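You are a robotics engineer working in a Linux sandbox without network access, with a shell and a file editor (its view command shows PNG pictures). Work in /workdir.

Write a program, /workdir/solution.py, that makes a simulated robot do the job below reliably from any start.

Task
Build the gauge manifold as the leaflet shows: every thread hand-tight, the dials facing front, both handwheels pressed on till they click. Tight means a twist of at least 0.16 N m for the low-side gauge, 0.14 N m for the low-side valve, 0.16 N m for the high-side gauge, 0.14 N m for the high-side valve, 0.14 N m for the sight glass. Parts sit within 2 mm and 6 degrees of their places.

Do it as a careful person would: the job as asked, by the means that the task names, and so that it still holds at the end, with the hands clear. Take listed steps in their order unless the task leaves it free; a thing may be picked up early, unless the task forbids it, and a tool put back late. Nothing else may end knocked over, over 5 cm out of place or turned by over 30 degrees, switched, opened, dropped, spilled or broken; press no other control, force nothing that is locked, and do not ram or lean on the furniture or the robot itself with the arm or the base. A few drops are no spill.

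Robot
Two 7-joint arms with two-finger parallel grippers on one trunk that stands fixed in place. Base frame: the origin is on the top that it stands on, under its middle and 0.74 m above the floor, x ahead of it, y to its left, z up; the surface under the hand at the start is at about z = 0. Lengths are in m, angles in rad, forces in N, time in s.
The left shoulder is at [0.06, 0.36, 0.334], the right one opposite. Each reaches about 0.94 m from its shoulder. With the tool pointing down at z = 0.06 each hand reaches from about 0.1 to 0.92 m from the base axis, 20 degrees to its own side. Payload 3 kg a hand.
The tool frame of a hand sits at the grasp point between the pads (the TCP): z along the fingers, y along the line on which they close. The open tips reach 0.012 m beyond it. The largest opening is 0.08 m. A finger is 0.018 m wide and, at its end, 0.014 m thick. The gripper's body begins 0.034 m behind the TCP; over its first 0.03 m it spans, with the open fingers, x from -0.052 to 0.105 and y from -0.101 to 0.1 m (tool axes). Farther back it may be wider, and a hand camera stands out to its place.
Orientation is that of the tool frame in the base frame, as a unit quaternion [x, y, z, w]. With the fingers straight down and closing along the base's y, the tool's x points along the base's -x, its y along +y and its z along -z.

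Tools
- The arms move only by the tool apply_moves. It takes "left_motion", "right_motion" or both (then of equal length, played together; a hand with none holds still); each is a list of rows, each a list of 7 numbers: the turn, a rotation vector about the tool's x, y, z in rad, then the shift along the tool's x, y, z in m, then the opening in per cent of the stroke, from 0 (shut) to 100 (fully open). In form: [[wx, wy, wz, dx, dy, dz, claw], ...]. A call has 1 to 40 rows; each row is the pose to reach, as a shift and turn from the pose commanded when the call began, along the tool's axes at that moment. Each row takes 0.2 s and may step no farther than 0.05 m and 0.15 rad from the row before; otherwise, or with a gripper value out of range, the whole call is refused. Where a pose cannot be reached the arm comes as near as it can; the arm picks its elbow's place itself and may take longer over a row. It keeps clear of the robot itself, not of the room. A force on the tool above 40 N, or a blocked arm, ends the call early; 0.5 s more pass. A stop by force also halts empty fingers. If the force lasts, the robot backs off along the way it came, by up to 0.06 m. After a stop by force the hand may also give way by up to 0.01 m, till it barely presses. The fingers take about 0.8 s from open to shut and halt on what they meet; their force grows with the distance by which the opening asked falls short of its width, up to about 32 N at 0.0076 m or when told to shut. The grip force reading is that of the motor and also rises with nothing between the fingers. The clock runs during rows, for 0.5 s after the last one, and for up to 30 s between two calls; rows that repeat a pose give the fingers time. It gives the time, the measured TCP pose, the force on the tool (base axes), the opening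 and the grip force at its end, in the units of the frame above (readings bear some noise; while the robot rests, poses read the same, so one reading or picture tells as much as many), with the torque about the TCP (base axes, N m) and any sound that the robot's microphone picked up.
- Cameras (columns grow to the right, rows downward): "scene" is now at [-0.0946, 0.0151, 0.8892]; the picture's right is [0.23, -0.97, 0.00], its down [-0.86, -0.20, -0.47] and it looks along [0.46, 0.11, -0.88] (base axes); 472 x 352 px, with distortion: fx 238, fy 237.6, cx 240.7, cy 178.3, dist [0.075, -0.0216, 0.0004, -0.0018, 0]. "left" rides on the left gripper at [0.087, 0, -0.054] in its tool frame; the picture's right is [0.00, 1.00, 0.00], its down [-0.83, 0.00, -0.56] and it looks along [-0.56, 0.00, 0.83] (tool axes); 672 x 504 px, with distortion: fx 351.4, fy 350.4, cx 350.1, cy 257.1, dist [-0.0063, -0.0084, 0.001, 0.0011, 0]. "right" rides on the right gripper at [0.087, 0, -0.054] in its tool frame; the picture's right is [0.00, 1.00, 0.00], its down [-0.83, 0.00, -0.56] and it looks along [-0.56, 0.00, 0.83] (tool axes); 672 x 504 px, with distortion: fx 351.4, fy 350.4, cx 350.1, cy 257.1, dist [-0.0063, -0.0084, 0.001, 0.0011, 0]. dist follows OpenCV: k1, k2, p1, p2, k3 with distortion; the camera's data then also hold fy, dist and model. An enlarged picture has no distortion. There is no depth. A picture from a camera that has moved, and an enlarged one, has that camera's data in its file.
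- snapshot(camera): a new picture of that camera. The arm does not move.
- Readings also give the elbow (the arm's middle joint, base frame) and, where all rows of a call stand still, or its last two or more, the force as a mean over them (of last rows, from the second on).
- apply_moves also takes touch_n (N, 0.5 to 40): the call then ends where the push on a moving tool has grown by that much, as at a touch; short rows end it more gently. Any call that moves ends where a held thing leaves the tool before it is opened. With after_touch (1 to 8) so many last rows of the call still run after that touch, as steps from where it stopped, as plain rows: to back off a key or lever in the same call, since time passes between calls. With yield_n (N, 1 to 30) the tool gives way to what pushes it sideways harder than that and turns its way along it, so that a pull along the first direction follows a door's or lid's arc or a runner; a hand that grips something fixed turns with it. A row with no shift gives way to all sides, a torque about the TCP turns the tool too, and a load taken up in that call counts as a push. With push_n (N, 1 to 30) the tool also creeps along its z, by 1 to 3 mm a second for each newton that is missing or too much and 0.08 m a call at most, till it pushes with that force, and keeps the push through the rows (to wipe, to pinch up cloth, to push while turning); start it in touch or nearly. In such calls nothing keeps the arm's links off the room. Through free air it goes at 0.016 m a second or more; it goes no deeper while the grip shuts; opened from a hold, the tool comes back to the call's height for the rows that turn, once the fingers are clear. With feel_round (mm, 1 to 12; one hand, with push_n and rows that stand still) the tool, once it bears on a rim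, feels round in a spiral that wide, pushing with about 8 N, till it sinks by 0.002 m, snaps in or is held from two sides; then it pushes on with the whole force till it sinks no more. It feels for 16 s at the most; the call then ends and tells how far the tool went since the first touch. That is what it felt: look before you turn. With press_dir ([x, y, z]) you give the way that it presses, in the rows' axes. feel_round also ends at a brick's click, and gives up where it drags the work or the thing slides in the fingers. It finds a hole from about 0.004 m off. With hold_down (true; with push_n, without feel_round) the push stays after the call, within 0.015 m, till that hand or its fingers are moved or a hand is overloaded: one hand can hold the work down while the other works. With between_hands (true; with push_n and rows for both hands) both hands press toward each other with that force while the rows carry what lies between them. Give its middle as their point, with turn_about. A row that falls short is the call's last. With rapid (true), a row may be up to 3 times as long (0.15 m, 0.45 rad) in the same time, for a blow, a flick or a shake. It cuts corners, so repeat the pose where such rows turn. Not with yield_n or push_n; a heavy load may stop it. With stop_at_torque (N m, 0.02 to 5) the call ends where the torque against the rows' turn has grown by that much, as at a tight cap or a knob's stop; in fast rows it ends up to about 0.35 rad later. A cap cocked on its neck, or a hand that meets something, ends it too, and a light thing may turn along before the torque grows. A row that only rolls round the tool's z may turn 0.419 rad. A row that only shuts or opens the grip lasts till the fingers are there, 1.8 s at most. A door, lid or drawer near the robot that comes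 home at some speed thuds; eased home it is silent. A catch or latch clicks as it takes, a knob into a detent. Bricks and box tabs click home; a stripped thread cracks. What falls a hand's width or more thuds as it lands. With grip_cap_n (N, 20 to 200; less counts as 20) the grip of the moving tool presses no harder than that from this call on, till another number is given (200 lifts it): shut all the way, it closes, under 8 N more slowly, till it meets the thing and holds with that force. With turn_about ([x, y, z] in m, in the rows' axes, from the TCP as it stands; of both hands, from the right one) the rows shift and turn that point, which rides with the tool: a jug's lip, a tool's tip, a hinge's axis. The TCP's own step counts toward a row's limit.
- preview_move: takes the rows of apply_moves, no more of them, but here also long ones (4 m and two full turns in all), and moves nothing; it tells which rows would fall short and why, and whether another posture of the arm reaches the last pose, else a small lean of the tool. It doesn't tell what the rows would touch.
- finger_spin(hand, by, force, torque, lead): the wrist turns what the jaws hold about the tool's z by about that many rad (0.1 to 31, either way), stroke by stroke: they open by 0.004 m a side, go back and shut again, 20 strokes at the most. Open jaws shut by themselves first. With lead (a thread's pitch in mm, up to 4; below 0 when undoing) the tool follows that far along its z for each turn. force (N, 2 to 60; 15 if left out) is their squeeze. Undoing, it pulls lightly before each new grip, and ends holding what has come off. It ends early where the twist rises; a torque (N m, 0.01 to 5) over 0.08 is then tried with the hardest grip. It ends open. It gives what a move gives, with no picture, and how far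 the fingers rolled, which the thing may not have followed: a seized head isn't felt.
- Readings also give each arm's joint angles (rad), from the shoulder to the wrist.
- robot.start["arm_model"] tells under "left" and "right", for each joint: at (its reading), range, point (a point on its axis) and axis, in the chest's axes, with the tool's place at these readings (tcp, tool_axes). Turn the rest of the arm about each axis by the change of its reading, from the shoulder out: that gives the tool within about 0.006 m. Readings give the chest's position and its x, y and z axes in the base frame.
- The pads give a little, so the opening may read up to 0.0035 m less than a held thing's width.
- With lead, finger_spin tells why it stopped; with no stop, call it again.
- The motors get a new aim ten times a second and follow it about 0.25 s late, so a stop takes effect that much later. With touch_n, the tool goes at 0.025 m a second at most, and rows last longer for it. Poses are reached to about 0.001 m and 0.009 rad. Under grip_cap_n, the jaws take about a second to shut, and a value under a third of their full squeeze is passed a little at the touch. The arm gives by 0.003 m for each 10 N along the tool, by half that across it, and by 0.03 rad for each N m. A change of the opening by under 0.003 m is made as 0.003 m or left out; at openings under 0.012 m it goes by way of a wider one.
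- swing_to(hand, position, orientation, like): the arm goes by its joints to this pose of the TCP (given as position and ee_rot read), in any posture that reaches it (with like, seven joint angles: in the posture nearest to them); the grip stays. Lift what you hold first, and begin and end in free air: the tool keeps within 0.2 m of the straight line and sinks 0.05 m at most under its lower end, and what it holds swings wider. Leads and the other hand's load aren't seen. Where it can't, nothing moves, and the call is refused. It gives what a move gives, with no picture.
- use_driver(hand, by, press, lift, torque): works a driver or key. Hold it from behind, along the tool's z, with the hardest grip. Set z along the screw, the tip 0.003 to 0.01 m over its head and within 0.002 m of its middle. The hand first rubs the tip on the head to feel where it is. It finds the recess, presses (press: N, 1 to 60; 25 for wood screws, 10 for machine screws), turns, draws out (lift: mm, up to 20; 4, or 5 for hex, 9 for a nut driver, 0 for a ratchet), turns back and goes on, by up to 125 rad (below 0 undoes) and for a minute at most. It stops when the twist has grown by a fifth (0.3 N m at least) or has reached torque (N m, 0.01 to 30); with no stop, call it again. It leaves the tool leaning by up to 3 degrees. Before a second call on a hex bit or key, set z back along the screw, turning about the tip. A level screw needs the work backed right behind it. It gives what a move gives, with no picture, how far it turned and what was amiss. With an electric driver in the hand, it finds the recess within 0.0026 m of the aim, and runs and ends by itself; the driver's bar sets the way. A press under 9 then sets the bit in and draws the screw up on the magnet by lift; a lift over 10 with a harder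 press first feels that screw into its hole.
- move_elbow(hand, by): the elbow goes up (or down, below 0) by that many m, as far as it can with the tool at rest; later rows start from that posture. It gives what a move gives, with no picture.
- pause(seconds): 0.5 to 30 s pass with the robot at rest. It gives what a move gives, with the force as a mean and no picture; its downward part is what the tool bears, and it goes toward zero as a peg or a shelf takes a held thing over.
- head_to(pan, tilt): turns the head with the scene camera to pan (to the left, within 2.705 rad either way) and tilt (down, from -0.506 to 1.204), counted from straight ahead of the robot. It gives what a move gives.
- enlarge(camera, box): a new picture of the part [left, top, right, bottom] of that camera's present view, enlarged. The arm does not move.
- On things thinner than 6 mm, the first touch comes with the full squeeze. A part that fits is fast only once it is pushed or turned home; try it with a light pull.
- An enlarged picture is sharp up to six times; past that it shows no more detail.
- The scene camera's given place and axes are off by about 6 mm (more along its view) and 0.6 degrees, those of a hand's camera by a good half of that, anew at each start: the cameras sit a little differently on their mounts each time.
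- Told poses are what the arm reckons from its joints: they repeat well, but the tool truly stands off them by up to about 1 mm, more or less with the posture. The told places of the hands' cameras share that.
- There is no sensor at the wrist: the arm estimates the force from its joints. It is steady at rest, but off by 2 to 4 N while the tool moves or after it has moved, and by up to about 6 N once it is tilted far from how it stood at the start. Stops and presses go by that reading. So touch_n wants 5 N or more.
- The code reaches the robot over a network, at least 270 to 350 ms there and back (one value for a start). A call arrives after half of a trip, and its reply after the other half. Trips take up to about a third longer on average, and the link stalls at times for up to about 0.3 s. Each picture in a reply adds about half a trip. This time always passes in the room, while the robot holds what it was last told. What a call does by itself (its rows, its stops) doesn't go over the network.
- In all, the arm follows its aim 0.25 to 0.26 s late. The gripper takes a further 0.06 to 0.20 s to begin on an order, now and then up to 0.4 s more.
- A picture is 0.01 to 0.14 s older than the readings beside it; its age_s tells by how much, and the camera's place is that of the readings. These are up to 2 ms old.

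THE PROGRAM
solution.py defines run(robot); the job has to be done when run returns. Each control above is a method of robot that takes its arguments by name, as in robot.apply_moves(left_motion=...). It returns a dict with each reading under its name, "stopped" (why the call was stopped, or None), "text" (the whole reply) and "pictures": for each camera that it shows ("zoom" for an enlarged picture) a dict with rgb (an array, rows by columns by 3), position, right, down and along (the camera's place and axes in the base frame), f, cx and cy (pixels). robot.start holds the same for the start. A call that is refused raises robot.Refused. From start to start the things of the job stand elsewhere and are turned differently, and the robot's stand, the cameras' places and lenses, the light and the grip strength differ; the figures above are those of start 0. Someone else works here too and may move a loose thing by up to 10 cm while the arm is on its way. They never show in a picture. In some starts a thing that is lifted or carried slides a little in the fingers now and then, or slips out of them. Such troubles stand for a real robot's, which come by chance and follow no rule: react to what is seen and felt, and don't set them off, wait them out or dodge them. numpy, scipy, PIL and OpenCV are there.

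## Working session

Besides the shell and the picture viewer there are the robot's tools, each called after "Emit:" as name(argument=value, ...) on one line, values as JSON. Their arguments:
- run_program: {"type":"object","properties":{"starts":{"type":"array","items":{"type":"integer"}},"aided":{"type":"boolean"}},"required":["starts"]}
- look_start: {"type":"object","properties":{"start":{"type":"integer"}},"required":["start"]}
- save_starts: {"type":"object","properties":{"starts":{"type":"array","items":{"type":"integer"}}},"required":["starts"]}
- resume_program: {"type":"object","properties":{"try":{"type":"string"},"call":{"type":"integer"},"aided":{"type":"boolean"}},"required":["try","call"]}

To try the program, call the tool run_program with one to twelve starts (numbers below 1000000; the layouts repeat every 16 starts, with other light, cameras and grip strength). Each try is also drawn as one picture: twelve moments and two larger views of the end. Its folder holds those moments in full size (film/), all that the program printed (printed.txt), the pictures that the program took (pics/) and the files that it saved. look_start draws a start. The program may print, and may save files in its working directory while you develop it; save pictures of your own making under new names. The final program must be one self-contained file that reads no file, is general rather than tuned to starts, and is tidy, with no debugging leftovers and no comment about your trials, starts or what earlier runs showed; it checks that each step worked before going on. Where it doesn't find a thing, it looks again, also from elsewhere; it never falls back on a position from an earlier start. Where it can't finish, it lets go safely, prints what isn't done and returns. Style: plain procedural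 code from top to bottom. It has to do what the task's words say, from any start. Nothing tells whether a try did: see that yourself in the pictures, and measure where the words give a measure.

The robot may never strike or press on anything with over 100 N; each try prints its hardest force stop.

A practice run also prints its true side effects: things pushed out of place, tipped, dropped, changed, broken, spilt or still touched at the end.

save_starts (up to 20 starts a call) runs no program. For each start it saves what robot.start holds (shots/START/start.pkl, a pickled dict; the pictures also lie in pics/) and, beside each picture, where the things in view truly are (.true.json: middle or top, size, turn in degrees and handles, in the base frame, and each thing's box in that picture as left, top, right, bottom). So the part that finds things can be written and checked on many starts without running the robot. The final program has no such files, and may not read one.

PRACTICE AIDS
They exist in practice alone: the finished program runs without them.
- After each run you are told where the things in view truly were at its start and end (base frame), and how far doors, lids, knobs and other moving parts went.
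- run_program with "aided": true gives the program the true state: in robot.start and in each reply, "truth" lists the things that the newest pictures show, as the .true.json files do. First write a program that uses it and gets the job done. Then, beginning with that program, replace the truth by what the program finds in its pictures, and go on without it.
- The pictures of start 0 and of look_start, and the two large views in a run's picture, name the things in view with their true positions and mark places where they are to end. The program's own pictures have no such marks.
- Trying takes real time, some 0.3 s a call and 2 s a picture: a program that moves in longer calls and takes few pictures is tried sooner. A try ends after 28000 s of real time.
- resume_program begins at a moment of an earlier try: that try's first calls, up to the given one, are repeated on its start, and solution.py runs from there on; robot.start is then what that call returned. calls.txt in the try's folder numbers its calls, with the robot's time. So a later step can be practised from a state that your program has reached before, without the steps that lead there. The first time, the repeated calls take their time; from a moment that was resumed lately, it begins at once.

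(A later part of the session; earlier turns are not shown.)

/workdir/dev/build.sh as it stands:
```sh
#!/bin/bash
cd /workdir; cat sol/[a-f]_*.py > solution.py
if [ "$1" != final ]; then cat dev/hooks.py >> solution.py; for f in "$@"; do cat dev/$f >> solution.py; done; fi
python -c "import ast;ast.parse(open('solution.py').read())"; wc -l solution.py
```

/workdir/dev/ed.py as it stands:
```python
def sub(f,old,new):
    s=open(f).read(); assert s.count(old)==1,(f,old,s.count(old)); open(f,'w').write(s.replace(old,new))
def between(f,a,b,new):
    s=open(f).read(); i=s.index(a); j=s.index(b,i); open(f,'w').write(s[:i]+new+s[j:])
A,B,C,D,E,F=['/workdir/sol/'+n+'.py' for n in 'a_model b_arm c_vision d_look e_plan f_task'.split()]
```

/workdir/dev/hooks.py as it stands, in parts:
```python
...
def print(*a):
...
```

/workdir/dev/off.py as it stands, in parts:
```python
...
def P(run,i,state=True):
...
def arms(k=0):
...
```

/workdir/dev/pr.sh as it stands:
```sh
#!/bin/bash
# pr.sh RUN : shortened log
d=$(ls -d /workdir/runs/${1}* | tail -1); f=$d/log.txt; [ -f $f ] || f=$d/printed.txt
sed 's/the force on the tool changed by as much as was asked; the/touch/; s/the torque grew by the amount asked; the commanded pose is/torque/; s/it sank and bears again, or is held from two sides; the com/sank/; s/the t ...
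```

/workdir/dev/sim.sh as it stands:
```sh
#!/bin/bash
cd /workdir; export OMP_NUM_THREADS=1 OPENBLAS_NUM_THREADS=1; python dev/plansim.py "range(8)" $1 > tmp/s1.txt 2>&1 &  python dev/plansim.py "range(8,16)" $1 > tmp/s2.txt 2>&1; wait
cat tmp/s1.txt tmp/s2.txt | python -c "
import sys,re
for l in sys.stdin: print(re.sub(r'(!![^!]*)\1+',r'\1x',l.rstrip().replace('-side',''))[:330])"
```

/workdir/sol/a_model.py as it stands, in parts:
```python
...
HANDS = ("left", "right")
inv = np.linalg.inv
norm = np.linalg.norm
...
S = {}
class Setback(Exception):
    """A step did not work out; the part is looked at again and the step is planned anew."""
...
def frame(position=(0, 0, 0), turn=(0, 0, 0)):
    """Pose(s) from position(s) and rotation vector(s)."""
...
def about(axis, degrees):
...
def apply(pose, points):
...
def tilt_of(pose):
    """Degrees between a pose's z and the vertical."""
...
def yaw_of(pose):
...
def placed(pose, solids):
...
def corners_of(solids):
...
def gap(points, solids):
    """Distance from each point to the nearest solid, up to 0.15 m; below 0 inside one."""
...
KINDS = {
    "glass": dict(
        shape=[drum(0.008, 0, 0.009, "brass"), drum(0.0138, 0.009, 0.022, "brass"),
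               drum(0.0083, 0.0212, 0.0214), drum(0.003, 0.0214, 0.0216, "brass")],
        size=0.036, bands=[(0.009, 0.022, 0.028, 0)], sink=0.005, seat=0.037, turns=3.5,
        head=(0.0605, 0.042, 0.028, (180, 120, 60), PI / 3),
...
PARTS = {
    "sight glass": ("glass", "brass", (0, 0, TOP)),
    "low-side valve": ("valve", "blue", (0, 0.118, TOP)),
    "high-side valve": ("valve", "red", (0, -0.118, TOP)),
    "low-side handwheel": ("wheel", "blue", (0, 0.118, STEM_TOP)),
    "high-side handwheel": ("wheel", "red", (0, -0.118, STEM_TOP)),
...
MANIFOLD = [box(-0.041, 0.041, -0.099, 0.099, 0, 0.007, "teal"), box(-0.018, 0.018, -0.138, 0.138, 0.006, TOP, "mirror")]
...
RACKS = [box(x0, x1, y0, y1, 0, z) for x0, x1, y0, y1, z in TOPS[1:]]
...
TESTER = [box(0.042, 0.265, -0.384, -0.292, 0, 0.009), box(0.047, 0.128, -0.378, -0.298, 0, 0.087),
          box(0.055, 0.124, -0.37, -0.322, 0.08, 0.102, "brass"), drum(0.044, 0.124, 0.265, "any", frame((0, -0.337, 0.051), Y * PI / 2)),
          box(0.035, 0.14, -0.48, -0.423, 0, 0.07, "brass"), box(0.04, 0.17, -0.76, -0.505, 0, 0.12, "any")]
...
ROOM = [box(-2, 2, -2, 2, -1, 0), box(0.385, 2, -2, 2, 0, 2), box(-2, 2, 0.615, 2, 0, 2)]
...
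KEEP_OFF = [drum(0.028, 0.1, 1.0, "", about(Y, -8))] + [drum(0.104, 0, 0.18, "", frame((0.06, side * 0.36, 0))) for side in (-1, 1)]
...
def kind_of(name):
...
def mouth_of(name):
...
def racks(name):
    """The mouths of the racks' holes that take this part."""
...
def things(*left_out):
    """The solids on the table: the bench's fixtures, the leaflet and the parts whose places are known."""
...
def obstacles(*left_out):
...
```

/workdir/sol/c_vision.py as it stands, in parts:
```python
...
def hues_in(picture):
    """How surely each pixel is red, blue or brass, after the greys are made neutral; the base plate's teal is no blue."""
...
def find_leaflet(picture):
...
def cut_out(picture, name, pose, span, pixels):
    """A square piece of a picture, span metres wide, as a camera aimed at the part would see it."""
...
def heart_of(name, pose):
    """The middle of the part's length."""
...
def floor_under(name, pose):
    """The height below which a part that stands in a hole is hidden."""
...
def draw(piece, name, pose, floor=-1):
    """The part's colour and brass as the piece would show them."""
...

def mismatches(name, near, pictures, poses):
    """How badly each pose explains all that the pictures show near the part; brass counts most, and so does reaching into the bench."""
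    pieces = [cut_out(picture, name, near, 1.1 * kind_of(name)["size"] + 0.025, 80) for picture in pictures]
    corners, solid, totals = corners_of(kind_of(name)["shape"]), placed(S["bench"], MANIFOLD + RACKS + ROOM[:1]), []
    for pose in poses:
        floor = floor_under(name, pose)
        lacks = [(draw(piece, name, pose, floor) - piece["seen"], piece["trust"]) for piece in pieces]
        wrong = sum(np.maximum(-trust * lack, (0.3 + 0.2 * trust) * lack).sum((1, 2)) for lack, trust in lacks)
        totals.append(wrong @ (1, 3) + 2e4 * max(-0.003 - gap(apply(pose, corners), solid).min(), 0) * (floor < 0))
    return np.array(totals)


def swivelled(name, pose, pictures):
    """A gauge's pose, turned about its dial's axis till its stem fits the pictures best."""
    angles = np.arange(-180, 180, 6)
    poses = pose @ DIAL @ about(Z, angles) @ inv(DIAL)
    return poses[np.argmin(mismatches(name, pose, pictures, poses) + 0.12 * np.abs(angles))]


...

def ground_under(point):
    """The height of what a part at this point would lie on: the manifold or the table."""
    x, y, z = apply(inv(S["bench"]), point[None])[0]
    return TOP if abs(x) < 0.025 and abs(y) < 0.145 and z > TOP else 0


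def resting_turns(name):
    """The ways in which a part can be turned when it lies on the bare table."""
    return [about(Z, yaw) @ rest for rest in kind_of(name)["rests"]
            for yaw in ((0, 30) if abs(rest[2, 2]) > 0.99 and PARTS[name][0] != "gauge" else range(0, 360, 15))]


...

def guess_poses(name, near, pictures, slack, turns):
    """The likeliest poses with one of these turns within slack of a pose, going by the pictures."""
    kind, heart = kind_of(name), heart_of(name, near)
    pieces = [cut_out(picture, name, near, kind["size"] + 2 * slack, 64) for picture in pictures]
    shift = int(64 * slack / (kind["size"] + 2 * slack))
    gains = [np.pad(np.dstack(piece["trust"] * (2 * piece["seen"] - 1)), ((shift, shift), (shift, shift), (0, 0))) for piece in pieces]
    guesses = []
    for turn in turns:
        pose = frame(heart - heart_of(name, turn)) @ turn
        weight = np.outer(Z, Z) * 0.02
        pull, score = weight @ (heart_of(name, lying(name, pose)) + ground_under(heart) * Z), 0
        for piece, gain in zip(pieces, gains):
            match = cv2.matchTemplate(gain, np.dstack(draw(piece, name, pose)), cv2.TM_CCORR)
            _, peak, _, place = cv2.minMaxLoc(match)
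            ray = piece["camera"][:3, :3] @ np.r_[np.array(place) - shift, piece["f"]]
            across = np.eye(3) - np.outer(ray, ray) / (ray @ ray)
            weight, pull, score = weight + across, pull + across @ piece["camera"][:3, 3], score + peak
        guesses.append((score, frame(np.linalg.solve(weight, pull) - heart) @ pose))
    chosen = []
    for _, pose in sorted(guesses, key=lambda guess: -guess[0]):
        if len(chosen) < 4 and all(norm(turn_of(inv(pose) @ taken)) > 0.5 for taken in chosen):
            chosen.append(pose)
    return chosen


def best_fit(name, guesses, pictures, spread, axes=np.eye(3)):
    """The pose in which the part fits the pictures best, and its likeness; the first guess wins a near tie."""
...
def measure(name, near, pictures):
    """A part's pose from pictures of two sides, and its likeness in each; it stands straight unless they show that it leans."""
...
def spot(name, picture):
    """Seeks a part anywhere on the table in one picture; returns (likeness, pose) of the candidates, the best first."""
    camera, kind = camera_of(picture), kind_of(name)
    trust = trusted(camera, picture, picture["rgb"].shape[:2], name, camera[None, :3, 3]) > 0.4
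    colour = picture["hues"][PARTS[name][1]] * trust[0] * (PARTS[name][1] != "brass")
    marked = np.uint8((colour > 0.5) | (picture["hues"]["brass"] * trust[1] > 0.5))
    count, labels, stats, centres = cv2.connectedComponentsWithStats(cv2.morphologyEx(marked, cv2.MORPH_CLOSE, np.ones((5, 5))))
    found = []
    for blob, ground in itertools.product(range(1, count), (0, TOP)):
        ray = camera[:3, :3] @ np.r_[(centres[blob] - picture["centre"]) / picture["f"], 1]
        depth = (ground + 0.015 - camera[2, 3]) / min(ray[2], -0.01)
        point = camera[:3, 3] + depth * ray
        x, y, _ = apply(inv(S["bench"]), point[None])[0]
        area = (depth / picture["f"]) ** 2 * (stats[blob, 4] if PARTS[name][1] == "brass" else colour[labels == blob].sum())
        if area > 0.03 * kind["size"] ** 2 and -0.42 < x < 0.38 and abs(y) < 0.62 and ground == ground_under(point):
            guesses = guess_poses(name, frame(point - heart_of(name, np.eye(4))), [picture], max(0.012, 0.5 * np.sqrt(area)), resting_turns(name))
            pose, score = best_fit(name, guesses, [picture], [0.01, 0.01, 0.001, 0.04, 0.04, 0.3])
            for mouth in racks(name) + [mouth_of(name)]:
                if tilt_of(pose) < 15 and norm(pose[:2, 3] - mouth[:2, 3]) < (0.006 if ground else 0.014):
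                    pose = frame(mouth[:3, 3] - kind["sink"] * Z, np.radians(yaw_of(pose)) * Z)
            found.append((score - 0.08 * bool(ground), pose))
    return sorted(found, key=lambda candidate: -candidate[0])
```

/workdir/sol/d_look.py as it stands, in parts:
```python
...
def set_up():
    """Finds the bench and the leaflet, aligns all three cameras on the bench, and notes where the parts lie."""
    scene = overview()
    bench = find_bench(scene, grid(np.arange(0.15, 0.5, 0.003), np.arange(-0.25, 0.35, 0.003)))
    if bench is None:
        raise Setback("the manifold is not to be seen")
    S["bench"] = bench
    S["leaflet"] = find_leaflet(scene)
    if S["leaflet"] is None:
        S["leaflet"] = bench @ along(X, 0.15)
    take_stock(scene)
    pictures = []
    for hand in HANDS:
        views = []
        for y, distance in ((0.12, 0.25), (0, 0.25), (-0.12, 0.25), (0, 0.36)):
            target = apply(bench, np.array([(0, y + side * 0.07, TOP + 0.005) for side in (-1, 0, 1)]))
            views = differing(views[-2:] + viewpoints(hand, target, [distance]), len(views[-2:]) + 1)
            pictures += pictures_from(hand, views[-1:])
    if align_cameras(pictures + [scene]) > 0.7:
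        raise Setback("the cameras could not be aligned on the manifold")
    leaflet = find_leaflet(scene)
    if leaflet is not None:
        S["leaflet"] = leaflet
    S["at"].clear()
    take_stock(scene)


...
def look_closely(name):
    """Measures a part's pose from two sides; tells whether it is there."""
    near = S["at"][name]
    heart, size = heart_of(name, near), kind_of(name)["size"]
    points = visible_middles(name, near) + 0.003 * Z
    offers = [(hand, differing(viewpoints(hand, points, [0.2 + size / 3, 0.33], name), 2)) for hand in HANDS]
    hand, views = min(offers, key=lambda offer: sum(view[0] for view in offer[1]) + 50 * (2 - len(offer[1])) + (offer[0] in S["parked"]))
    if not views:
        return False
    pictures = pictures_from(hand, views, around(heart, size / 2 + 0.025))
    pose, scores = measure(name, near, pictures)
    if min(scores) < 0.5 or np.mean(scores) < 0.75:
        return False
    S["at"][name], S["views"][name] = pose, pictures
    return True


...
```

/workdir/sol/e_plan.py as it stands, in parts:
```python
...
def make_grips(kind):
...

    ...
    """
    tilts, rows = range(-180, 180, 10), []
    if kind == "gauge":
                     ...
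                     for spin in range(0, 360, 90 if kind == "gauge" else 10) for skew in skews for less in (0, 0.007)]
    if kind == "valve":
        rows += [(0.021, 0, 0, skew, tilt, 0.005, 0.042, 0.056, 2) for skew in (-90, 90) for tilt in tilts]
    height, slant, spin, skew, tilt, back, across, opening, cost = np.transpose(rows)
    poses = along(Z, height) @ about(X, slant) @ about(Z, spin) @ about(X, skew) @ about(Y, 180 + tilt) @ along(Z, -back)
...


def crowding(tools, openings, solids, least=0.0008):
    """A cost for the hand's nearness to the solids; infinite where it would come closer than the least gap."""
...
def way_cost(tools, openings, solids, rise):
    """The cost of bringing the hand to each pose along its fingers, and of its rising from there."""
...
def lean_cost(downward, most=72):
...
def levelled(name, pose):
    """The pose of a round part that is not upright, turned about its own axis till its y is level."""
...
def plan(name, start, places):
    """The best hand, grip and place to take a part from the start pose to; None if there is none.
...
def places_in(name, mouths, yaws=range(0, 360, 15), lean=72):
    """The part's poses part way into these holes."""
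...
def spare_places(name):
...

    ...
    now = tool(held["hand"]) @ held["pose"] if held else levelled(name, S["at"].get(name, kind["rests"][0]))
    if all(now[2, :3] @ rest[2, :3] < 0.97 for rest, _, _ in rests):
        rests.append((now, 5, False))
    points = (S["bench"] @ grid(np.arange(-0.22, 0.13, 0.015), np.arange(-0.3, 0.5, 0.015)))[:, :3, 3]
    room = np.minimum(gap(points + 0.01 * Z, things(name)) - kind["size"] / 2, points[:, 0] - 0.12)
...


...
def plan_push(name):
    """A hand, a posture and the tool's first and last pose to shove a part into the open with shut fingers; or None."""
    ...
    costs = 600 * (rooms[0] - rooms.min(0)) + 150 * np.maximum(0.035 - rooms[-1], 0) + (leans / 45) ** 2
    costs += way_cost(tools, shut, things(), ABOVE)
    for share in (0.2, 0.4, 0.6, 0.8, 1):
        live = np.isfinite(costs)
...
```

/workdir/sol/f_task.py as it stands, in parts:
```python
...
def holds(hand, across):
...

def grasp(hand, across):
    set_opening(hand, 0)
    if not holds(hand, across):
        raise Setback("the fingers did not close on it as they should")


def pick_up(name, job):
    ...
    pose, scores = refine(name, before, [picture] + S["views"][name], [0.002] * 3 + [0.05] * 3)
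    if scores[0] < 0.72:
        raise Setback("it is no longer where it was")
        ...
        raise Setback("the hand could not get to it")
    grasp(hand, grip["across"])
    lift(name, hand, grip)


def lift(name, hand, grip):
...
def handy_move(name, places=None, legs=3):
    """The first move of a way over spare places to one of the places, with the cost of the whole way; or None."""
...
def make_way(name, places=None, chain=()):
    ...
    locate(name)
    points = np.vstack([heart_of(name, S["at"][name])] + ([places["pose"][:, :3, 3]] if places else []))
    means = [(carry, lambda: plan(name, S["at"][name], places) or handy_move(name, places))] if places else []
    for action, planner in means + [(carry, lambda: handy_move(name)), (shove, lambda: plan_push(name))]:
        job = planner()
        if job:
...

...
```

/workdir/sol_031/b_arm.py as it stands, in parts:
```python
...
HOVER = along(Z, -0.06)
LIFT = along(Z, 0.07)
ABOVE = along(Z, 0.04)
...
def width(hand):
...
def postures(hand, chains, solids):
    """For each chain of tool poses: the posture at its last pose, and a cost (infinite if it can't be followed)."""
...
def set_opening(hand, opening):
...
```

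View /workdir/tmp/a.png

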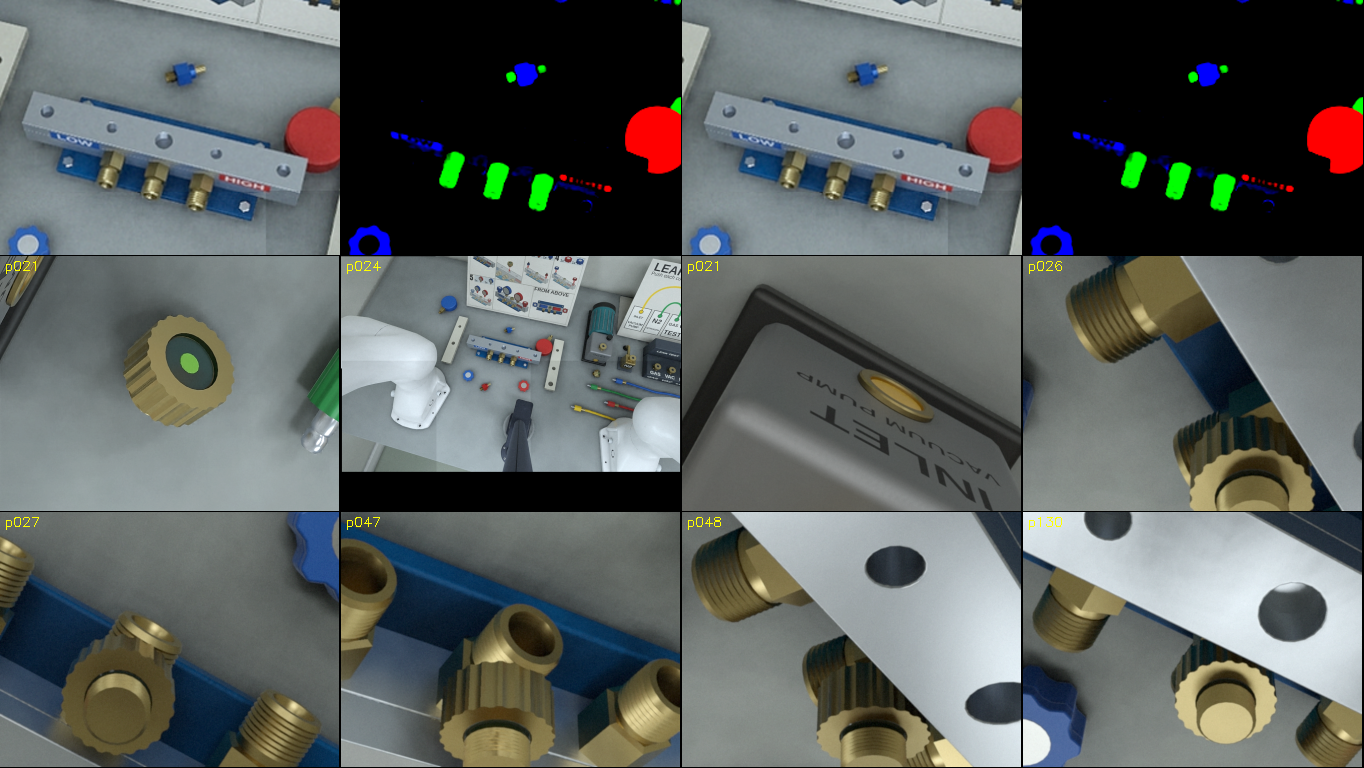

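```bash
cd /workdir && rm -rf sol_033 && cp -r sol sol_033 && cat > tmp/e.py <<'E'
exec(open('/workdir/dev/ed.py').read())
between(C,'def ground_under(point):','def resting_turns(name):','')
sub(C,'''def guess_poses(name, near, pictures, slack, turns):
    """The likeliest poses with one of these turns within slack of a pose, going by the pictures."""''','''def guess_poses(name, near, pictures, slack, turns, ground=0):
    """The likeliest poses with one of these turns within slack of a pose, going by the pictures and the height of the ground."""''')
sub(C,'+ ground_under(heart) * Z), 0','+ ground * Z), 0')
between(C,'''    found = []
    for blob, ground''','''    return sorted(found''','''    found, grounds = [], np.arange(0.05, -0.001, -0.002)
    for blob in range(1, count):
        ray = camera[:3, :3] @ np.r_[(centres[blob] - picture["centre"]) / picture["f"], 1]
        depths = (grounds + 0.015 - camera[2, 3]) / min(ray[2], -0.01)
        points = camera[:3, 3] + np.outer(depths, ray)
        x, y, _ = apply(inv(S["bench"]), points)[-1]
        area = (depths[-1] / picture["f"]) ** 2 * (stats[blob, 4] if PARTS[name][1] == "brass" else colour[labels == blob].sum())
        if area < 0.03 * kind["size"] ** 2 or not -0.42 < x < 0.38 or abs(y) > 0.62:
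            continue
        perch = np.flatnonzero(gap(points - 0.01 * Z, placed(S["bench"], MANIFOLD[1:] + RACKS)) < 0.005)[:1]
        for i in {len(grounds) - 1, *perch}:
            near = frame(points[i] - heart_of(name, np.eye(4)))
            guesses = guess_poses(name, near, [picture], max(0.012, 0.5 * np.sqrt(area)), resting_turns(name), grounds[i])
            pose, score = best_fit(name, guesses, [picture], [0.01, 0.01, 0.001, 0.04, 0.04, 0.3])
            for mouth in racks(name) + [mouth_of(name)]:
                if tilt_of(pose) < 15 and norm(pose[:2, 3] - mouth[:2, 3]) < (0.014 if mouth[2, 3] < 0.03 else 0.006):
                    pose = frame(mouth[:3, 3] - kind["sink"] * Z, np.radians(yaw_of(pose)) * Z)
            if gap(heart_of(name, pose), placed(S["bench"], MANIFOLD + TESTER)) > -0.002:
                found.append((score - 2 * grounds[i], pose))
''')
sub(C,'"""Seeks a part anywhere on the table in one picture;','"""Seeks a part anywhere on the table or the bench in one picture;')
sub(D,'''    S["bench"] = bench
    S["leaflet"] = find_leaflet(scene)''','''    S["bench"] = bench
    scene["hues"] = hues_in(scene)
    S["leaflet"] = find_leaflet(scene)''')
sub(D,'if min(scores) < 0.5 or np.mean(scores) < 0.75:','if min(scores) < 0.5 - 0.08 * S["doubt"] or np.mean(scores) < 0.75 - 0.04 * S["doubt"]:')
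sub(F,'if scores[0] < 0.72:','if scores[0] < 0.72 - 0.05 * S["doubt"]:')
sub(E,'''    if kind == "valve":
        rows += [(0.021, 0, 0, skew, tilt, 0.005, 0.042, 0.056, 2) for skew in (-90, 90) for tilt in tilts]
''','''    if kind != "gauge":
        corners = corners_of(KINDS[kind]["shape"])
        middle = corners[:, 2].max() / 2
        for skew in (-90, -70, -50, -30, 30, 50, 70, 90):
            across = round(2 * np.abs((corners - middle * Z) @ about(X, skew)[:3, 1]).max(), 3)
            rows += [(middle, 0, spin, skew, tilt, 0.005, across, across + 0.013, 2.5 + (abs(skew) < 90))
                     for spin in range(0, 360, 20 if abs(skew) < 90 else 360) for tilt in tilts]
''')
sub(F,'''    grasp(hand, grip["across"])
    lift(name, hand, grip)''','''    set_opening(hand, 0)
    if grip["rough"]:
        grip = dict(grip, across=max(width(hand), 0.013))
    check_grasp(hand, grip["across"])
    lift(name, hand, grip)''')
sub(F,'''def grasp(hand, across):
    set_opening(hand, 0)
    if not holds(hand, across):
        raise Setback("the fingers did not close on it as they should")
''','''def check_grasp(hand, across):
    if not holds(hand, across):
        raise Setback("the fingers did not close on it as they should")


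def grasp(hand, across):
    set_opening(hand, 0)
    check_grasp(hand, across)
''')
between(F,'''    points = np.vstack([heart_of(name, S["at"][name])]''','''        job = planner()''','''    here = heart_of(name, S["at"][name])[None]
    means = [(carry, lambda: handy_move(name), here), (shove, lambda: plan_push(name), here)]
    if places:
        ends = np.vstack([here, places["pose"][:, :3, 3]])
        means.insert(0, (carry, lambda: plan(name, S["at"][name], places) or handy_move(name, places), ends))
    for action, planner, points in means:
''')
E
python tmp/e.py; cat > tmp/q.py <<'E'
exec(open('/workdir/dev/off.py').read())
arms(0); print({k:(len(g['cost']),int(g['rough'].sum()),np.unique(g['opening']).round(3)) for k,g in S['grips'].items()})
exec(open('/workdir/sol/f_task.py').read().split('def carry')[0].split('def in_the_way')[1].join(['def in_the_way','']))
n='sight glass'
for i in (21,23,57):
    p0=P('033_start32',i-1); p=P('033_start32',i); S['at']=dict(S['at']); S['at'][n]=measure(n,S['at'][n],[p0,p])[0]; t=time.time()
    for pl in (places_in(n,[mouth_of(n)]),None):
        j=handy_move(n,pl); print(i,heart_of(n,S['at'][n]),j and (j['hand'],round(j['cost'],1),j['grip']['across'],j['grip']['rough'],180-tilt_of(j['start']),j['goal'][:3,3],tilt_of(j['goal'])),round(time.time()-t))
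for i in (19,22,40):
    p=P('033_start38',i); S['at']=dict(S['at']); S['at'].pop(n,None); print([(round(float(s),2),heart_of(n,q).round(3).tolist(),round(tilt_of(q))) for s,q in spot(n,p)])
for i in (25,30,31,46):
    p=P('033_start38',i); S['at']=dict(S['at']); S['at'].pop(n,None); print(i,[(round(float(s),2),heart_of(n,q).round(3).tolist(),round(tilt_of(q))) for s,q in spot(n,p)][:3])
E
python tmp/q.py
```

```text
{'glass': (28296, 14328, array([0.035, 0.036, 0.043, 0.048])), 'valve': (30816, 14328, array([0.02 , 0.027, 0.032, 0.039, 0.045, 0.053, 0.055, 0.057])), 'wheel': (28584, 14328, array([0.029, 0.041, 0.045, 0.049, 0.052, 0.053])), 'gauge': (3816, 0, array([0.022, 0.029, 0.044, 0.072, 0.08 ]))}
21 [ 0.2528 -0.2026  0.0126] None 0
21 [ 0.2528 -0.2026  0.0126] None 1
23 [ 0.2566 -0.2282  0.0136] None 0
23 [ 0.2566 -0.2282  0.0136] None 1
57 [ 0.2633 -0.2542  0.0144] None 0
57 [ 0.2633 -0.2542  0.0144] None 1
[]
[]
[]
25 [(0.75, [0.31, 0.181, 0.013], 56), (0.57, [0.325, 0.164, 0.052], 103)]
30 [(0.91, [0.3, 0.165, 0.013], 55), (0.66, [0.326, 0.171, 0.046], 178)]
31 []
46 [(0.64, [0.315, 0.174, 0.013], 56), (0.47, [0.322, 0.17, 0.043], 178)]
```

```bash
cd /workdir && cat > tmp/q.py <<'E'
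exec(open('/workdir/dev/off.py').read())
arms(0)
n='sight glass'
for i in (21,57):
    p0=P('033_start32',i-1); p=P('033_start32',i); S['at']=dict(S['at']); q=S['at'][n]=measure(n,S['at'][n],[p0,p])[0]
    print(q[:3,2], apply(q,corners_of(kind_of(n)['shape']))[:,2].min())
    g=S['grips']['glass']; picks=levelled(n,q)@g['pose']; c=lean_cost(-picks[:,2,2]); live=np.isfinite(c); print('lean',live.sum())
    room=placed(S['bench'],ROOM)
    for nm,sol in (('room',room),('keep',KEEP_OFF),('things',things(n))):
        cc=crowding(picks[live],g['opening'][live],sol); live[np.flatnonzero(live)[~np.isfinite(cc)]]=False; print(nm,live.sum(),(live&g['rough']).sum())
    cc=way_cost(picks[live],g['opening'][live],things(n),LIFT); live[np.flatnonzero(live)[~np.isfinite(cc)]]=False; print('way',live.sum())
    pk=picks[live]
    for h in HANDS:
        a,e=postures(h,np.stack([pk,LIFT@pk,pk@HOVER],1),obstacles()); print(h,np.isfinite(e).sum())
        a,e=postures(h,np.stack([pk,LIFT@pk,pk@HOVER],1),[]); print(h,'no solids',np.isfinite(e).sum())
    print(np.c_[pk[:,:3,2],pk[:,:3,0]].round(2)[::max(1,len(pk)//12)])
E
python tmp/q.py
```

```text
[-0.1816 -0.8157  0.5492] -9.458804796381656e-05
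lean 10162
room 1050 510
keep 947 460
things 11 11
way 10
left 8
left no solids 10
right 2
right no solids 3
[[ 0.21 -0.28 -0.94 -0.71  0.61 -0.34]
 [ 0.08 -0.17 -0.98 -0.74  0.65 -0.17]
 [ 0.39 -0.19 -0.9  -0.76  0.49 -0.43]
 [ 0.25 -0.1  -0.96 -0.82  0.51 -0.26]
 [ 0.1  -0.01 -0.99 -0.85  0.52 -0.09]
 [ 0.16  0.09 -0.98 -0.98  0.12 -0.15]
 [ 0.25  0.07 -0.97 -0.96 -0.09 -0.25]
 [ 0.35  0.03 -0.94 -0.89 -0.3  -0.34]
 [ 0.19 -0.02 -0.98 -0.94 -0.3  -0.17]
 [ 0.51 -0.27 -0.82  0.68 -0.45  0.58]]
[ 0.0685 -0.9929 -0.0968] -0.00029444666151990685
lean 8674
room 828 466
keep 691 376
things 0 0
way 0
left 0
left no solids 0
right 0
right no solids 0
[]
```

```bash
cd /workdir && cat > tmp/e.py <<'E'
exec(open('/workdir/dev/ed.py').read())
between(C,'def mismatches(name','def swivelled(','''def intrusion(name, pose, fixtures):
    """How much deeper than a fit's error the part would reach into these fixtures of the bench, unless it stands in a hole."""
    depth = -gap(apply(inv(S["bench"]) @ pose, corners_of(kind_of(name)["shape"])), fixtures).min()
    return max(depth - 0.003, 0) * (floor_under(name, pose) < 0)


def mismatches(name, near, pictures, poses):
    """How badly each pose explains all that the pictures show near the part; brass counts most, and so does reaching into the bench."""
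    pieces = [cut_out(picture, name, near, 1.1 * kind_of(name)["size"] + 0.025, 80) for picture in pictures]
    totals = []
    for pose in poses:
        lacks = [(draw(piece, name, pose, floor_under(name, pose)) - piece["seen"], piece["trust"]) for piece in pieces]
        wrong = sum(np.maximum(-trust * lack, (0.3 + 0.2 * trust) * lack).sum((1, 2)) for lack, trust in lacks)
        totals.append(wrong @ (1, 3) + 2e4 * intrusion(name, pose, MANIFOLD + RACKS + ROOM[:1]))
    return np.array(totals)


''')
sub(C,'''            if gap(heart_of(name, pose), placed(S["bench"], MANIFOLD + TESTER)) > -0.002:
                found.append((score - 2 * grounds[i], pose))
''','''            found.append((score - 2 * grounds[i] - intrusion(name, pose, MANIFOLD + TESTER) / kind["size"], pose))
''')
sub(E,'''    if all(now[2, :3] @ rest[2, :3] < 0.97 for rest, _, _ in rests):
        rests.append((now, 5, False))
''','''    if now[2, :3] @ kind["rests"][0][2, :3] < 0.97:
        rests.append((now, 5, False))
''')
sub(E,'''    costs += way_cost(tools, shut, things(), ABOVE)
''','''    overhead = gap(np.r_[heart_of(name, S["at"][name])[:2], 0.07] + np.vstack([0 * Z, shifts]), things(name))
    costs += 300 * np.maximum(min(overhead[0], 0.07) - overhead[1:], 0) + way_cost(tools, shut, things(), ABOVE)
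''')
E
python tmp/e.py; cat > tmp/q.py <<'E'
exec(open('/workdir/dev/off.py').read())
arms(0)
n='sight glass'
for i in (21,23,57):
    p0=P('033_start32',i-1); p=P('033_start32',i); S['at']=dict(S['at']); S['at'][n]=measure(n,S['at'][n],[p0,p])[0]; t=time.time()
    for pl in (places_in(n,[mouth_of(n)]),None):
        j=handy_move(n,pl); print(i,heart_of(n,S['at'][n]),j and (j['hand'],round(j['cost'],1),j['grip']['across'],j['grip']['rough'],180-tilt_of(j['start']),j['goal'][:3,3],tilt_of(j['goal'])),round(time.time()-t))
    j=plan_push(n); print(j and (j['cost'],(j['end']-j['start'])[:3,3]))
for i in (19,25,30,31,46):
    p=P('033_start38',i); S['at']=dict(S['at']); S['at'].pop(n,None); print(i,[(round(float(s),2),heart_of(n,q).round(3).tolist(),round(tilt_of(q))) for s,q in spot(n,p)][:3])
E
python tmp/q.py
export OMP_NUM_THREADS=1 OPENBLAS_NUM_THREADS=1; (timeout 300 python tmp/first.py 0 > tmp/k0.txt 2>&1 & timeout 300 python tmp/first.py 1 > tmp/k1.txt 2>&1; wait); cat tmp/k0.txt tmp/k1.txt | sed 's/-side//g' | cut -c1-260 | grep err
```

```text
21 [ 0.2528 -0.2026  0.0126] ('left', np.float64(13.4), np.float64(0.035), np.True_, np.float64(15.482124299766326), array([0.3737, 0.5631, 0.0067]), np.float64(56.6848965810201)) 8
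21 [ 0.2528 -0.2026  0.0126] ('left', np.float64(10.7), np.float64(0.035), np.True_, np.float64(15.482124299766326), array([ 0.2511, -0.1433,  0.0067]), np.float64(56.6848965810201)) 9
(np.float64(3.312821717440974), array([0.0011, 0.0473, 0.    ]))
23 [ 0.2566 -0.2282  0.0136] ('left', np.float64(13.3), np.float64(0.035), np.True_, np.float64(12.3131447632002), array([ 0.2533, -0.1496,  0.0062]), np.float64(50.380500486462545)) 8
23 [ 0.2566 -0.2282  0.0136] ('left', np.float64(11.5), np.float64(0.035), np.True_, np.float64(17.629345743415286), array([ 0.2486, -0.1425,  0.0062]), np.float64(50.380500486462545)) 8
None
57 [ 0.2633 -0.2542  0.0144] None 0
57 [ 0.2633 -0.2542  0.0144] None 1
None
19 [(0.14, [0.409, -0.167, 0.016], 103)]
25 [(0.72, [0.31, 0.181, 0.013], 56), (0.57, [0.325, 0.164, 0.052], 103)]
30 [(0.91, [0.3, 0.165, 0.013], 55), (0.66, [0.326, 0.171, 0.046], 178)]
31 []
46 [(0.5, [0.315, 0.174, 0.013], 56), (0.41, [0.322, 0.17, 0.043], 178), (-0.21, [0.406, -0.195, 0.013], 56)]
026_start3 high valve: err 6 pres [0.86 0.47] truth ([0.464, -0.018, 0.011], 90) | high gauge: err 15 pres [0.83 0.92] truth ([0.435, -0.002, 0.026], 98)
028_start3 high valve: err 6 pres [0.86 0.47] truth ([0.464, -0.018, 0.011], 90) | high gauge: err 15 pres [0.83 0.92] truth ([0.435, -0.002, 0.026], 98)
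030_start24 sight glass: err 6 pres [0.85 1.  ] truth ([0.366, -0.163, 0.011], 0)
031_start35 sight glass: err 8 pres [0.88 1.  ] truth ([0.49, -0.138, 0.011], 0) | high gauge: err 15 pres [0.82 0.93] truth ([0.435, -0.002, 0.026], 98)
026_start9 sight glass: err 5 pres [0.87 1.  ] truth ([0.352, -0.032, 0.011], 0) | high handwheel: err 3 pres [0.79 1.  ] truth ([0.104, 0.0, 0.008], 0) | low gauge: err 29 pres [0.98 0.42] truth ([0.306, 0.232, 0.046], 0)
027_start10 low gauge: err 6 pres [0.97 0.86] truth ([0.363, 0.119, 0.019], 96)
027_start3 high valve: err 6 pres [0.86 0.47] truth ([0.464, -0.018, 0.011], 90) | high gauge: err 15 pres [0.83 0.92] truth ([0.435, -0.002, 0.026], 98)
028_start9 sight glass: err 5 pres [0.87 1.  ] truth ([0.352, -0.032, 0.011], 0) | high handwheel: err 3 pres [0.79 1.  ] truth ([0.104, 0.0, 0.008], 0) | low gauge: err 30 pres [0.98 0.42] truth ([0.306, 0.232, 0.046], 0)
029_start24 sight glass: err 6 pres [0.85 1.  ] truth ([0.366, -0.163, 0.011], 0)
```

```bash
cd /workdir && for s in 43 41; do echo == $s; dev/pr.sh 033_start$s 130 | grep  "!!\|plan_push\|BUG\|limit\|MISSING" | grep -v "on purpose"; done; cat dev/dropsim.py
```

```text
== 43
[204s #87] plan_push sight glass right cost 5.6 lean 7 from [0.2861 0.0887 0.0285] by [0.0141 0.0545]
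[600s #260] !! low valve - it is no longer where it was
[997s #464] take_stock p69 MISSING high valve
[997s #464] take_stock p69 MISSING high valve
[1942s #951] !! The gauge manifold is built.
== 41
[524s #225] plan_push low valve None
[524s #225] plan_push low valve right cost 9.1 lean 16 from [0.2888 0.2969 0.0233] by [-0.0647 -0.0012]
[573s #242] plan_push low valve right cost 7.1 lean 22 from [0.288 0.2954 0.021 ] by [-0.0441 -0.0006]
[1215s #573] !! low gauge - it slipped out of the fingers
[1644s #774] !! The gauge manifold is built.
"""planner coverage for parts that came to rest anywhere: python dev/dropsim.py seeds"""
import sys; ARGS=sys.argv[1:]; sys.argv=['x']; __name__='x'
exec(open('/workdir/dev/plansim.py').read())
from scipy.optimize import minimize
def surface(name):
    pts=[]
    for pose,half,corners,rnd,_ in kind_of(name)['shape']:
        for s in (1,.6,.25):
            for zf in ((1,.33) if s==1 else (1,)): pts.append(apply(pose,corners[::1 if len(corners)<20 else 3]*(s,s,zf)))
    return np.vstack(pts)
def settle(name,pose,solids):
    pts=surface(name); com=np.array([0,0,0.052]) if 'gauge' in name else heart_of(name,np.eye(4)); r=kind_of(name)['size']/3
    for it in range(60):
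        c=apply(pose,com[None])[0]; P=apply(pose,pts)
        def res(v):
            q=frame(c+v[:3],v[3:]/r)@frame(-c); return np.r_[30*np.minimum(gap(apply(q,P),solids),0), (v-[0,0,-0.004,0,0,0])*[1.5,1.5,1,.5,.5,.5]]
        v=least_squares(res,np.zeros(6),diff_step=None,x_scale=1e-3,jac=lambda v:np.transpose([(res(v+e)-res(v-e))/2e-4 for e in 1e-4*np.eye(6)]),max_nfev=8).x
        pose=frame(c+v[:3],v[3:]/r)@frame(-c)@pose
        if norm(v)<2e-4: break
    return pose
def case(seed):
    global C
    rng=np.random.default_rng(seed); k=seed%16; name=list(PARTS)[rng.integers(7)]
    C=dict(k=k,seed=seed,moves=0,swings=0,nudge=None,dumped=1); LOG.clear()
    start=pickle.load(open(f'/workdir/shots/{k}/start.pkl','rb')); S.clear()
    S.update(robot=None,reply=start,lens=start['pictures'],at={},views={},turned={},done=set(),parked=set(),held=None,tried=[],clicked=False,doubt=0,dice=np.random.default_rng(0),opening=dict.fromkeys(HANDS,0.08))
    S['arm']={h:read_arm(h) for h in HANDS}; S['mount']={h:inv(tool(h))@camera_in(S['lens'][h]) for h in HANDS}; S['fix']=dict.fromkeys(S['lens'],np.eye(4)); S['grips']=GR
    set_up()
    for p in list(PARTS)[:list(PARTS).index(name)]: S['at'][p]=home_of(p); S['done'].add(p); S['views'][p]=[]
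    solids=things(name)+ROOM[:1]
    while True:
        xy=np.array(PARTS[name][2][:2])*rng.choice([1,1,1.6])+rng.normal(0,0.06,2); pose=S['bench']@frame((*xy,0.14),Rotation.random(random_state=rng).as_rotvec())
        if gap(apply(pose,surface(name)),solids).min()>0.003: break
    while gap(apply(pose,surface(name)),solids).min()>0.003: pose=along(Z,-0.003)@pose
    S['at'][name]=pose=settle(name,pose,solids); return name
def trial(seed):
    name=case(seed); pose=S['at'][name]; t=time.time(); where=(heart_of(name,pose)-S['bench'][:3,3]).round(3)
    ok=_persist(install,name,tries=3)
    sys.stdout.write(f"{seed} {'ok' if ok else 'FAIL'} {short(name)} {where} tilt {tilt_of(pose):.0f} {time.time()-t:.0f}s: "+' '.join(LOG)+'\n'); sys.stdout.flush()
GR={k:make_grips(k) for k in KINDS}
if ARGS:
    for s in eval(ARGS[0]): trial(s)
```

```bash
cd /workdir && cat dev/plansim.py | cut -c1-220 | sed -n 1,80p
```

```text
"""planning-level simulation: python dev/plansim.py layouts nudges"""
exec(open('/workdir/dev/off.py').read())
import json
def layout(k):
    T={}
    for f in glob.glob(f'/workdir/shots/{k}/pics/*.true.json'):
        for t in json.load(open(f))['things']: T[t['name']]=t
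    if 'green coupling' in T: b=np.array(T['green coupling']['centre'][:2])+(0.048,0.347)
    elif 'hose chart' in T: b=np.array(T['hose chart']['centre'][:2])-(0.284,-0.62)
    else: b=np.array(T['blue coupling']['centre'][:2])+(0.003,0.432)
    S['bench']=frame((*b,0)); t=T['leaflet']; S['leaflet']=frame((*t['centre'][:2],0))@about(Z,t['yaw']+90)@along(X,-0.0953)
    S['at']={}
    for n in PARTS:
        t=T[n]; pose=about(Z,t['yaw']+(90 if 'gauge' in n else 180 if t['tilt']==73 else 0))@about(Y,t['tilt'])
        S['at'][n]=frame(t['centre']-heart_of(n,pose))@pose
LOG=[]
def call(control,**k):
    if control=='swing_to':
        h=k['hand']; S['reply'][h+'_joint angles']=k['like']; S['reply'][h+'_position']=k['position']; S['reply'][h+'_ee_rot']=k['orientation']; C['swings']+=1
    return dict(stopped=None)
def set_opening(h,o): S['opening'][h]=o; S['reply'][h+'_gripper_width']=o
def move(h,goal,**k):
    q,room=solve(h,goal[None],joints(h)[None],20,0.1); S['reply'][h+'_joint angles']=q[0]; S['reply'][h+'_position']=goal[:3,3]; S['reply'][h+'_ee_rot']=Rotation.from_matrix(goal[:3,:3]).as_quat(); return room[0]>0
def locate(n):
    if n not in S['views']:
        near=S['at'][n]; pts=visible_middles(n,near)+.003*Z
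        if 'settle' not in globals() and not any(len(differing(viewpoints(h,pts,[0.2+kind_of(n)['size']/3,.33],n),2))==2 for h in HANDS): LOG.append(f'NOVIEW {n}')
    S['views'][n]=[]
def short(n): return n.replace('-side','').replace('hand','').replace('low ','L').replace('high ','H').replace('sight ','')
def pick_up(n,job):
    h=job['hand']; park(other(h)); set_opening(h,job['grip']['opening']); travel(h,job['posture'])
    if n==C['nudge']:
        C['nudge']=None; rng=C['rng']
        for _ in range(200):
            a=rng.uniform(0,2*PI); p=S['at'][n]; p=about(Z,0)@frame(rng.uniform(.04,.1)*np.array([np.cos(a),np.sin(a),0]))@p
            if tilt_of(p)>60: hh=heart_of(n,p); q=about(Z,np.degrees(np.arctan2(p[1,2],p[0,2])))@about(Y,90); p=frame(hh-heart_of(n,q))@q
            p=lying(n,p)
            if gap(corners_of(placed(p,kind_of(n)['shape'])),things(n)).min()>C['free']: S['at'][n]=p; LOG.append(f'nudged {short(n)} to {(heart_of(n,p)-S["bench"][:3,3]).round(3)[:2]}'); raise Setback('moved')
    g=job['start']; move(h,g); set_opening(h,job['grip']['across'])
    S['held']=dict(name=n,hand=h,pose=inv(job['grip']['pose']),grip=job['grip']); del S['at'][n],S['views'][n]; move(h,LIFT@g)
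def put_down(job):
    h=job['hand']; n=S['held']['name']; travel(h,job['put']); g=job['goal']; move(h,g@job['grip']['pose'])
    if job['depth']: g=g@along(Z,job['depth']-kind_of(n)['sink'])
    elif 'settle' in globals() and tilt_of(g)>5: g=settle(n,g,ROOM[:1])
    set_opening(h,job['grip']['opening']); S['held']=None; S['at'][n]=g; S['turned'][n]=0; move(h,tool(h)@HOVER); C['moves']+=1
    LOG.append(f"{short(n)}>{'table' if not job['depth'] else 'rack' if g[2,3]<.02 else 'M'}({job['cost']:.1f})"); return g
def shove(n,job):
    h,q,a,b=(job[k] for k in 'hand posture start end'.split()); park(other(h)); set_opening(h,0); travel(h,q); move(h,a); move(h,b); move(h,ABOVE@b); d=(b-a)[:3,3]*.9; p=frame(d)@S['at'][n]
    S['at'][n]=settle(n,along(Z,.002)@p,things(n)+ROOM[:1]) if 'settle' in globals() else p; del S['views'][n]; LOG.append(f'{short(n)} PUSH{d[:2].round(2)}({job["cost"]:.1f})')
def confirm(h,n,p): S['at'][n]=p; S['views'][n]=[]
def fasten(n):
    kind=PARTS[n][0]
    a={"glass":(0.0605,0.042,(180,120,60)),"valve":(0.062,0.038,(180,120,60)),"gauge":(0.117,0.08,(195,)),'wheel':(0.096,0,(0,))}[kind]
    h,goal,sweep=come_over(n,*a); move(h,goal); move(h,goal@HOVER); S['at'][n]=mouth_of(n)@along(Z,kind_of(n)['seat']-PARTS[n][2][2]); S['views'][n]=[]
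    if sweep and sweep<3: LOG.append(f'sw{np.degrees(sweep):.0f}')
screw_in=press_on=fasten
def print(*a):
    if 'moved' not in str(a[-1]): LOG.append('!!'+' '.join(map(str,a)))
def set_up(): 
    for h in HANDS: park(h)
    layout(C['k'])
class R: pass
_persist=persist
def sits_wrong(n): return False
def persist(step,*names,tries=8): return _persist(step,*names,tries=min(tries,3))
_init=Setback.__init__
def _dump(self,*a):
    Exception.__init__(self,*a)
    if a[0]!='moved' and not C.get('dumped'):
        C['dumped']=1; f=sys._getframe(1)
        pickle.dump(({k:v for k,v in S.items() if k not in('robot','grips','lens')},{k:v for k,v in f.f_locals.items() if not callable(v)}),open(f"/workdir/tmp/fail{C['k']}_{C['seed']}.pkl",'wb'))
Setback.__init__=_dump
def load(k,seed=0):
    st,loc=pickle.load(open(f'/workdir/tmp/fail{k}_{seed}.pkl','rb')); S.update(st); S['grips']={k:make_grips(k) for k in KINDS}; return loc
def sim(k,nudge=None,seed=0,free=0.006):
    global C; C=dict(k=k,seed=seed,moves=0,swings=0,nudge=nudge,rng=np.random.default_rng(seed),free=free); LOG.clear()
    r=R(); r.start=pickle.load(open(f'/workdir/shots/{k}/start.pkl','rb')); t=time.time(); run(r)
    sys.stdout.write(f"{k} {'ok' if len(S['done'])==7 else 'FAIL'} moves {C['moves']} {time.time()-t:.0f}s: "+' '.join(LOG[:-1] if len(S['done'])==7 else LOG)+'\n'); sys.stdout.flush()
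if __name__=='__main__':
    for k in eval(sys.argv[1]):
```

```bash
cd /workdir && sed -i 's/^def sits_wrong(n): return False/def sits_wrong(n): return False\ndef survey(): pass/' dev/plansim.py && timeout 575 dev/sim.sh
```

```text
0 ok moves 11 49s: glass>M(2.8) Lvalve>table(7.0) Lvalve>M(4.3) Hvalve>M(3.0) Lwheel>M(2.0) Hwheel>M(1.0) Lgauge>rack(6.6) Lgauge>M(1.1) Hgauge>table(6.9) Hgauge>rack(3.5) Hgauge>M(1.3)
1 ok moves 10 37s: glass>M(0.9) Lvalve>M(5.2) Hvalve>table(4.2) Hvalve>M(3.0) sw60 Lwheel>M(0.4) Hwheel>M(1.2) Lgauge>table(3.6) Lgauge>rack(2.0) Lgauge>M(1.2) Hgauge>M(0.4)
2 ok moves 9 31s: glass>M(1.0) Lvalve>M(3.0) Hvalve>M(4.3) sw60 Lwheel>M(1.2) Hwheel>M(0.5) Lgauge>table(3.8) Lgauge>rack(2.8) Lgauge>M(1.2) Hgauge>M(0.4)
3 ok moves 11 42s: glass>table(4.3) glass>M(1.1) Lvalve>table(5.0) Lvalve>M(3.1) sw60 Hvalve>table(6.8) Hvalve>M(2.8) Lwheel>M(1.2) Hwheel>M(0.4) Lgauge>M(0.3) Hgauge>rack(4.4) Hgauge>M(1.1)
4 ok moves 10 32s: glass>M(1.1) Lvalve>table(5.6) Lvalve>M(3.9) sw60 Hvalve>table(7.1) Hvalve>M(3.8) sw60 Lwheel>M(1.0) Hwheel>M(1.0) Lgauge>M(0.5) Hgauge>rack(0.2) Hgauge>M(0.2)
5 ok moves 12 48s: glass>M(1.3) Lvalve>table(8.4) Lvalve>M(3.0) Hvalve>table(7.3) Hvalve>M(3.0) Lwheel>M(1.0) Hwheel>M(0.6) Lgauge>table(3.8) Lgauge>rack(2.5) Lgauge>M(1.2) Hgauge>rack(5.4) Hgauge>M(0.9)
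6 ok moves 10 31s: glass>M(0.9) Lvalve>table(4.5) Lvalve>M(3.9) sw60 Hvalve>table(4.7) Hvalve>M(3.1) sw60 Lwheel>M(1.8) Hwheel>M(0.4) Lgauge>rack(1.9) Lgauge>M(1.6) Hgauge>M(0.3)
7 ok moves 10 37s: glass>M(0.9) Lvalve>M(3.1) Hvalve>table(4.6) Hvalve>M(2.4) sw60 Lwheel>M(1.0) Hwheel>M(1.3) Lgauge>table(5.0) Lgauge>rack(2.6) Lgauge>M(0.9) Hgauge>M(0.2)
8 ok moves 10 31s: glass>M(1.4) Lvalve>table(6.5) Lvalve>M(3.5) sw60 Hvalve>table(9.8) Hvalve>M(3.0) sw120 Lwheel>M(0.7) Hwheel>M(0.6) Lgauge>M(0.5) Hgauge>rack(0.6) Hgauge>M(0.2)
9 ok moves 10 30s: glass>M(1.0) Lvalve>table(8.5) Lvalve>M(4.3) sw60 Hvalve>table(6.5) Hvalve>M(2.7) sw60 Lwheel>M(1.3) Hwheel>M(1.9) Lgauge>rack(1.1) Lgauge>M(0.3) Hgauge>M(1.0)
10 ok moves 12 44s: glass>M(0.9) Lvalve>table(8.6) Lvalve>M(3.6) Hvalve>table(6.4) Hvalve>M(2.7) sw120 Lwheel>M(1.3) Hwheel>M(1.2) Lgauge>table(5.2) Lgauge>rack(3.1) Lgauge>M(0.9) Hgauge>rack(0.9) Hgauge>M(0.1)
11 ok moves 10 32s: glass>M(0.9) Lvalve>table(8.5) Lvalve>M(5.3) sw60 Hvalve>table(7.2) Hvalve>M(3.1) sw60 Lwheel>M(1.2) Hwheel>M(1.2) Lgauge>rack(1.6) Lgauge>M(0.3) Hgauge>M(0.6)
12 ok moves 10 32s: glass>M(1.3) Lvalve>M(3.1) Hvalve>M(2.8) Lwheel>M(0.4) Hwheel>M(1.1) Lgauge>table(4.2) Lgauge>rack(2.2) Lgauge>M(1.2) Hgauge>rack(4.2) Hgauge>M(1.2)
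13 ok moves 11 47s: glass>M(1.3) Lvalve>table(4.5) Lvalve>M(3.1) sw60 Hvalve>table(7.4) Hvalve>M(2.6) Lwheel>M(1.2) Hwheel>M(1.3) Lgauge>M(0.8) Hgauge>table(6.2) Hgauge>rack(3.1) Hgauge>M(1.0)
14 ok moves 10 48s: glass>M(1.0) Lvalve>table(13.1) Lvalve>M(2.5) sw60 Hvalve>M(6.0) Lwheel>M(1.1) Hwheel>M(1.2) Lgauge>M(0.8) Hgauge>table(6.2) Hgauge>rack(3.4) Hgauge>M(0.9)
15 ok moves 9 25s: glass>M(1.3) Lvalve>table(3.1) Lvalve>M(2.3) Hvalve>M(2.5) sw60 Lwheel>M(0.6) Hwheel>M(0.8) Lgauge>rack(4.6) Lgauge>M(0.9) Hgauge>M(0.2)
```

```bash
cd /workdir && dev/build.sh
```

```text
1768 solution.py
```

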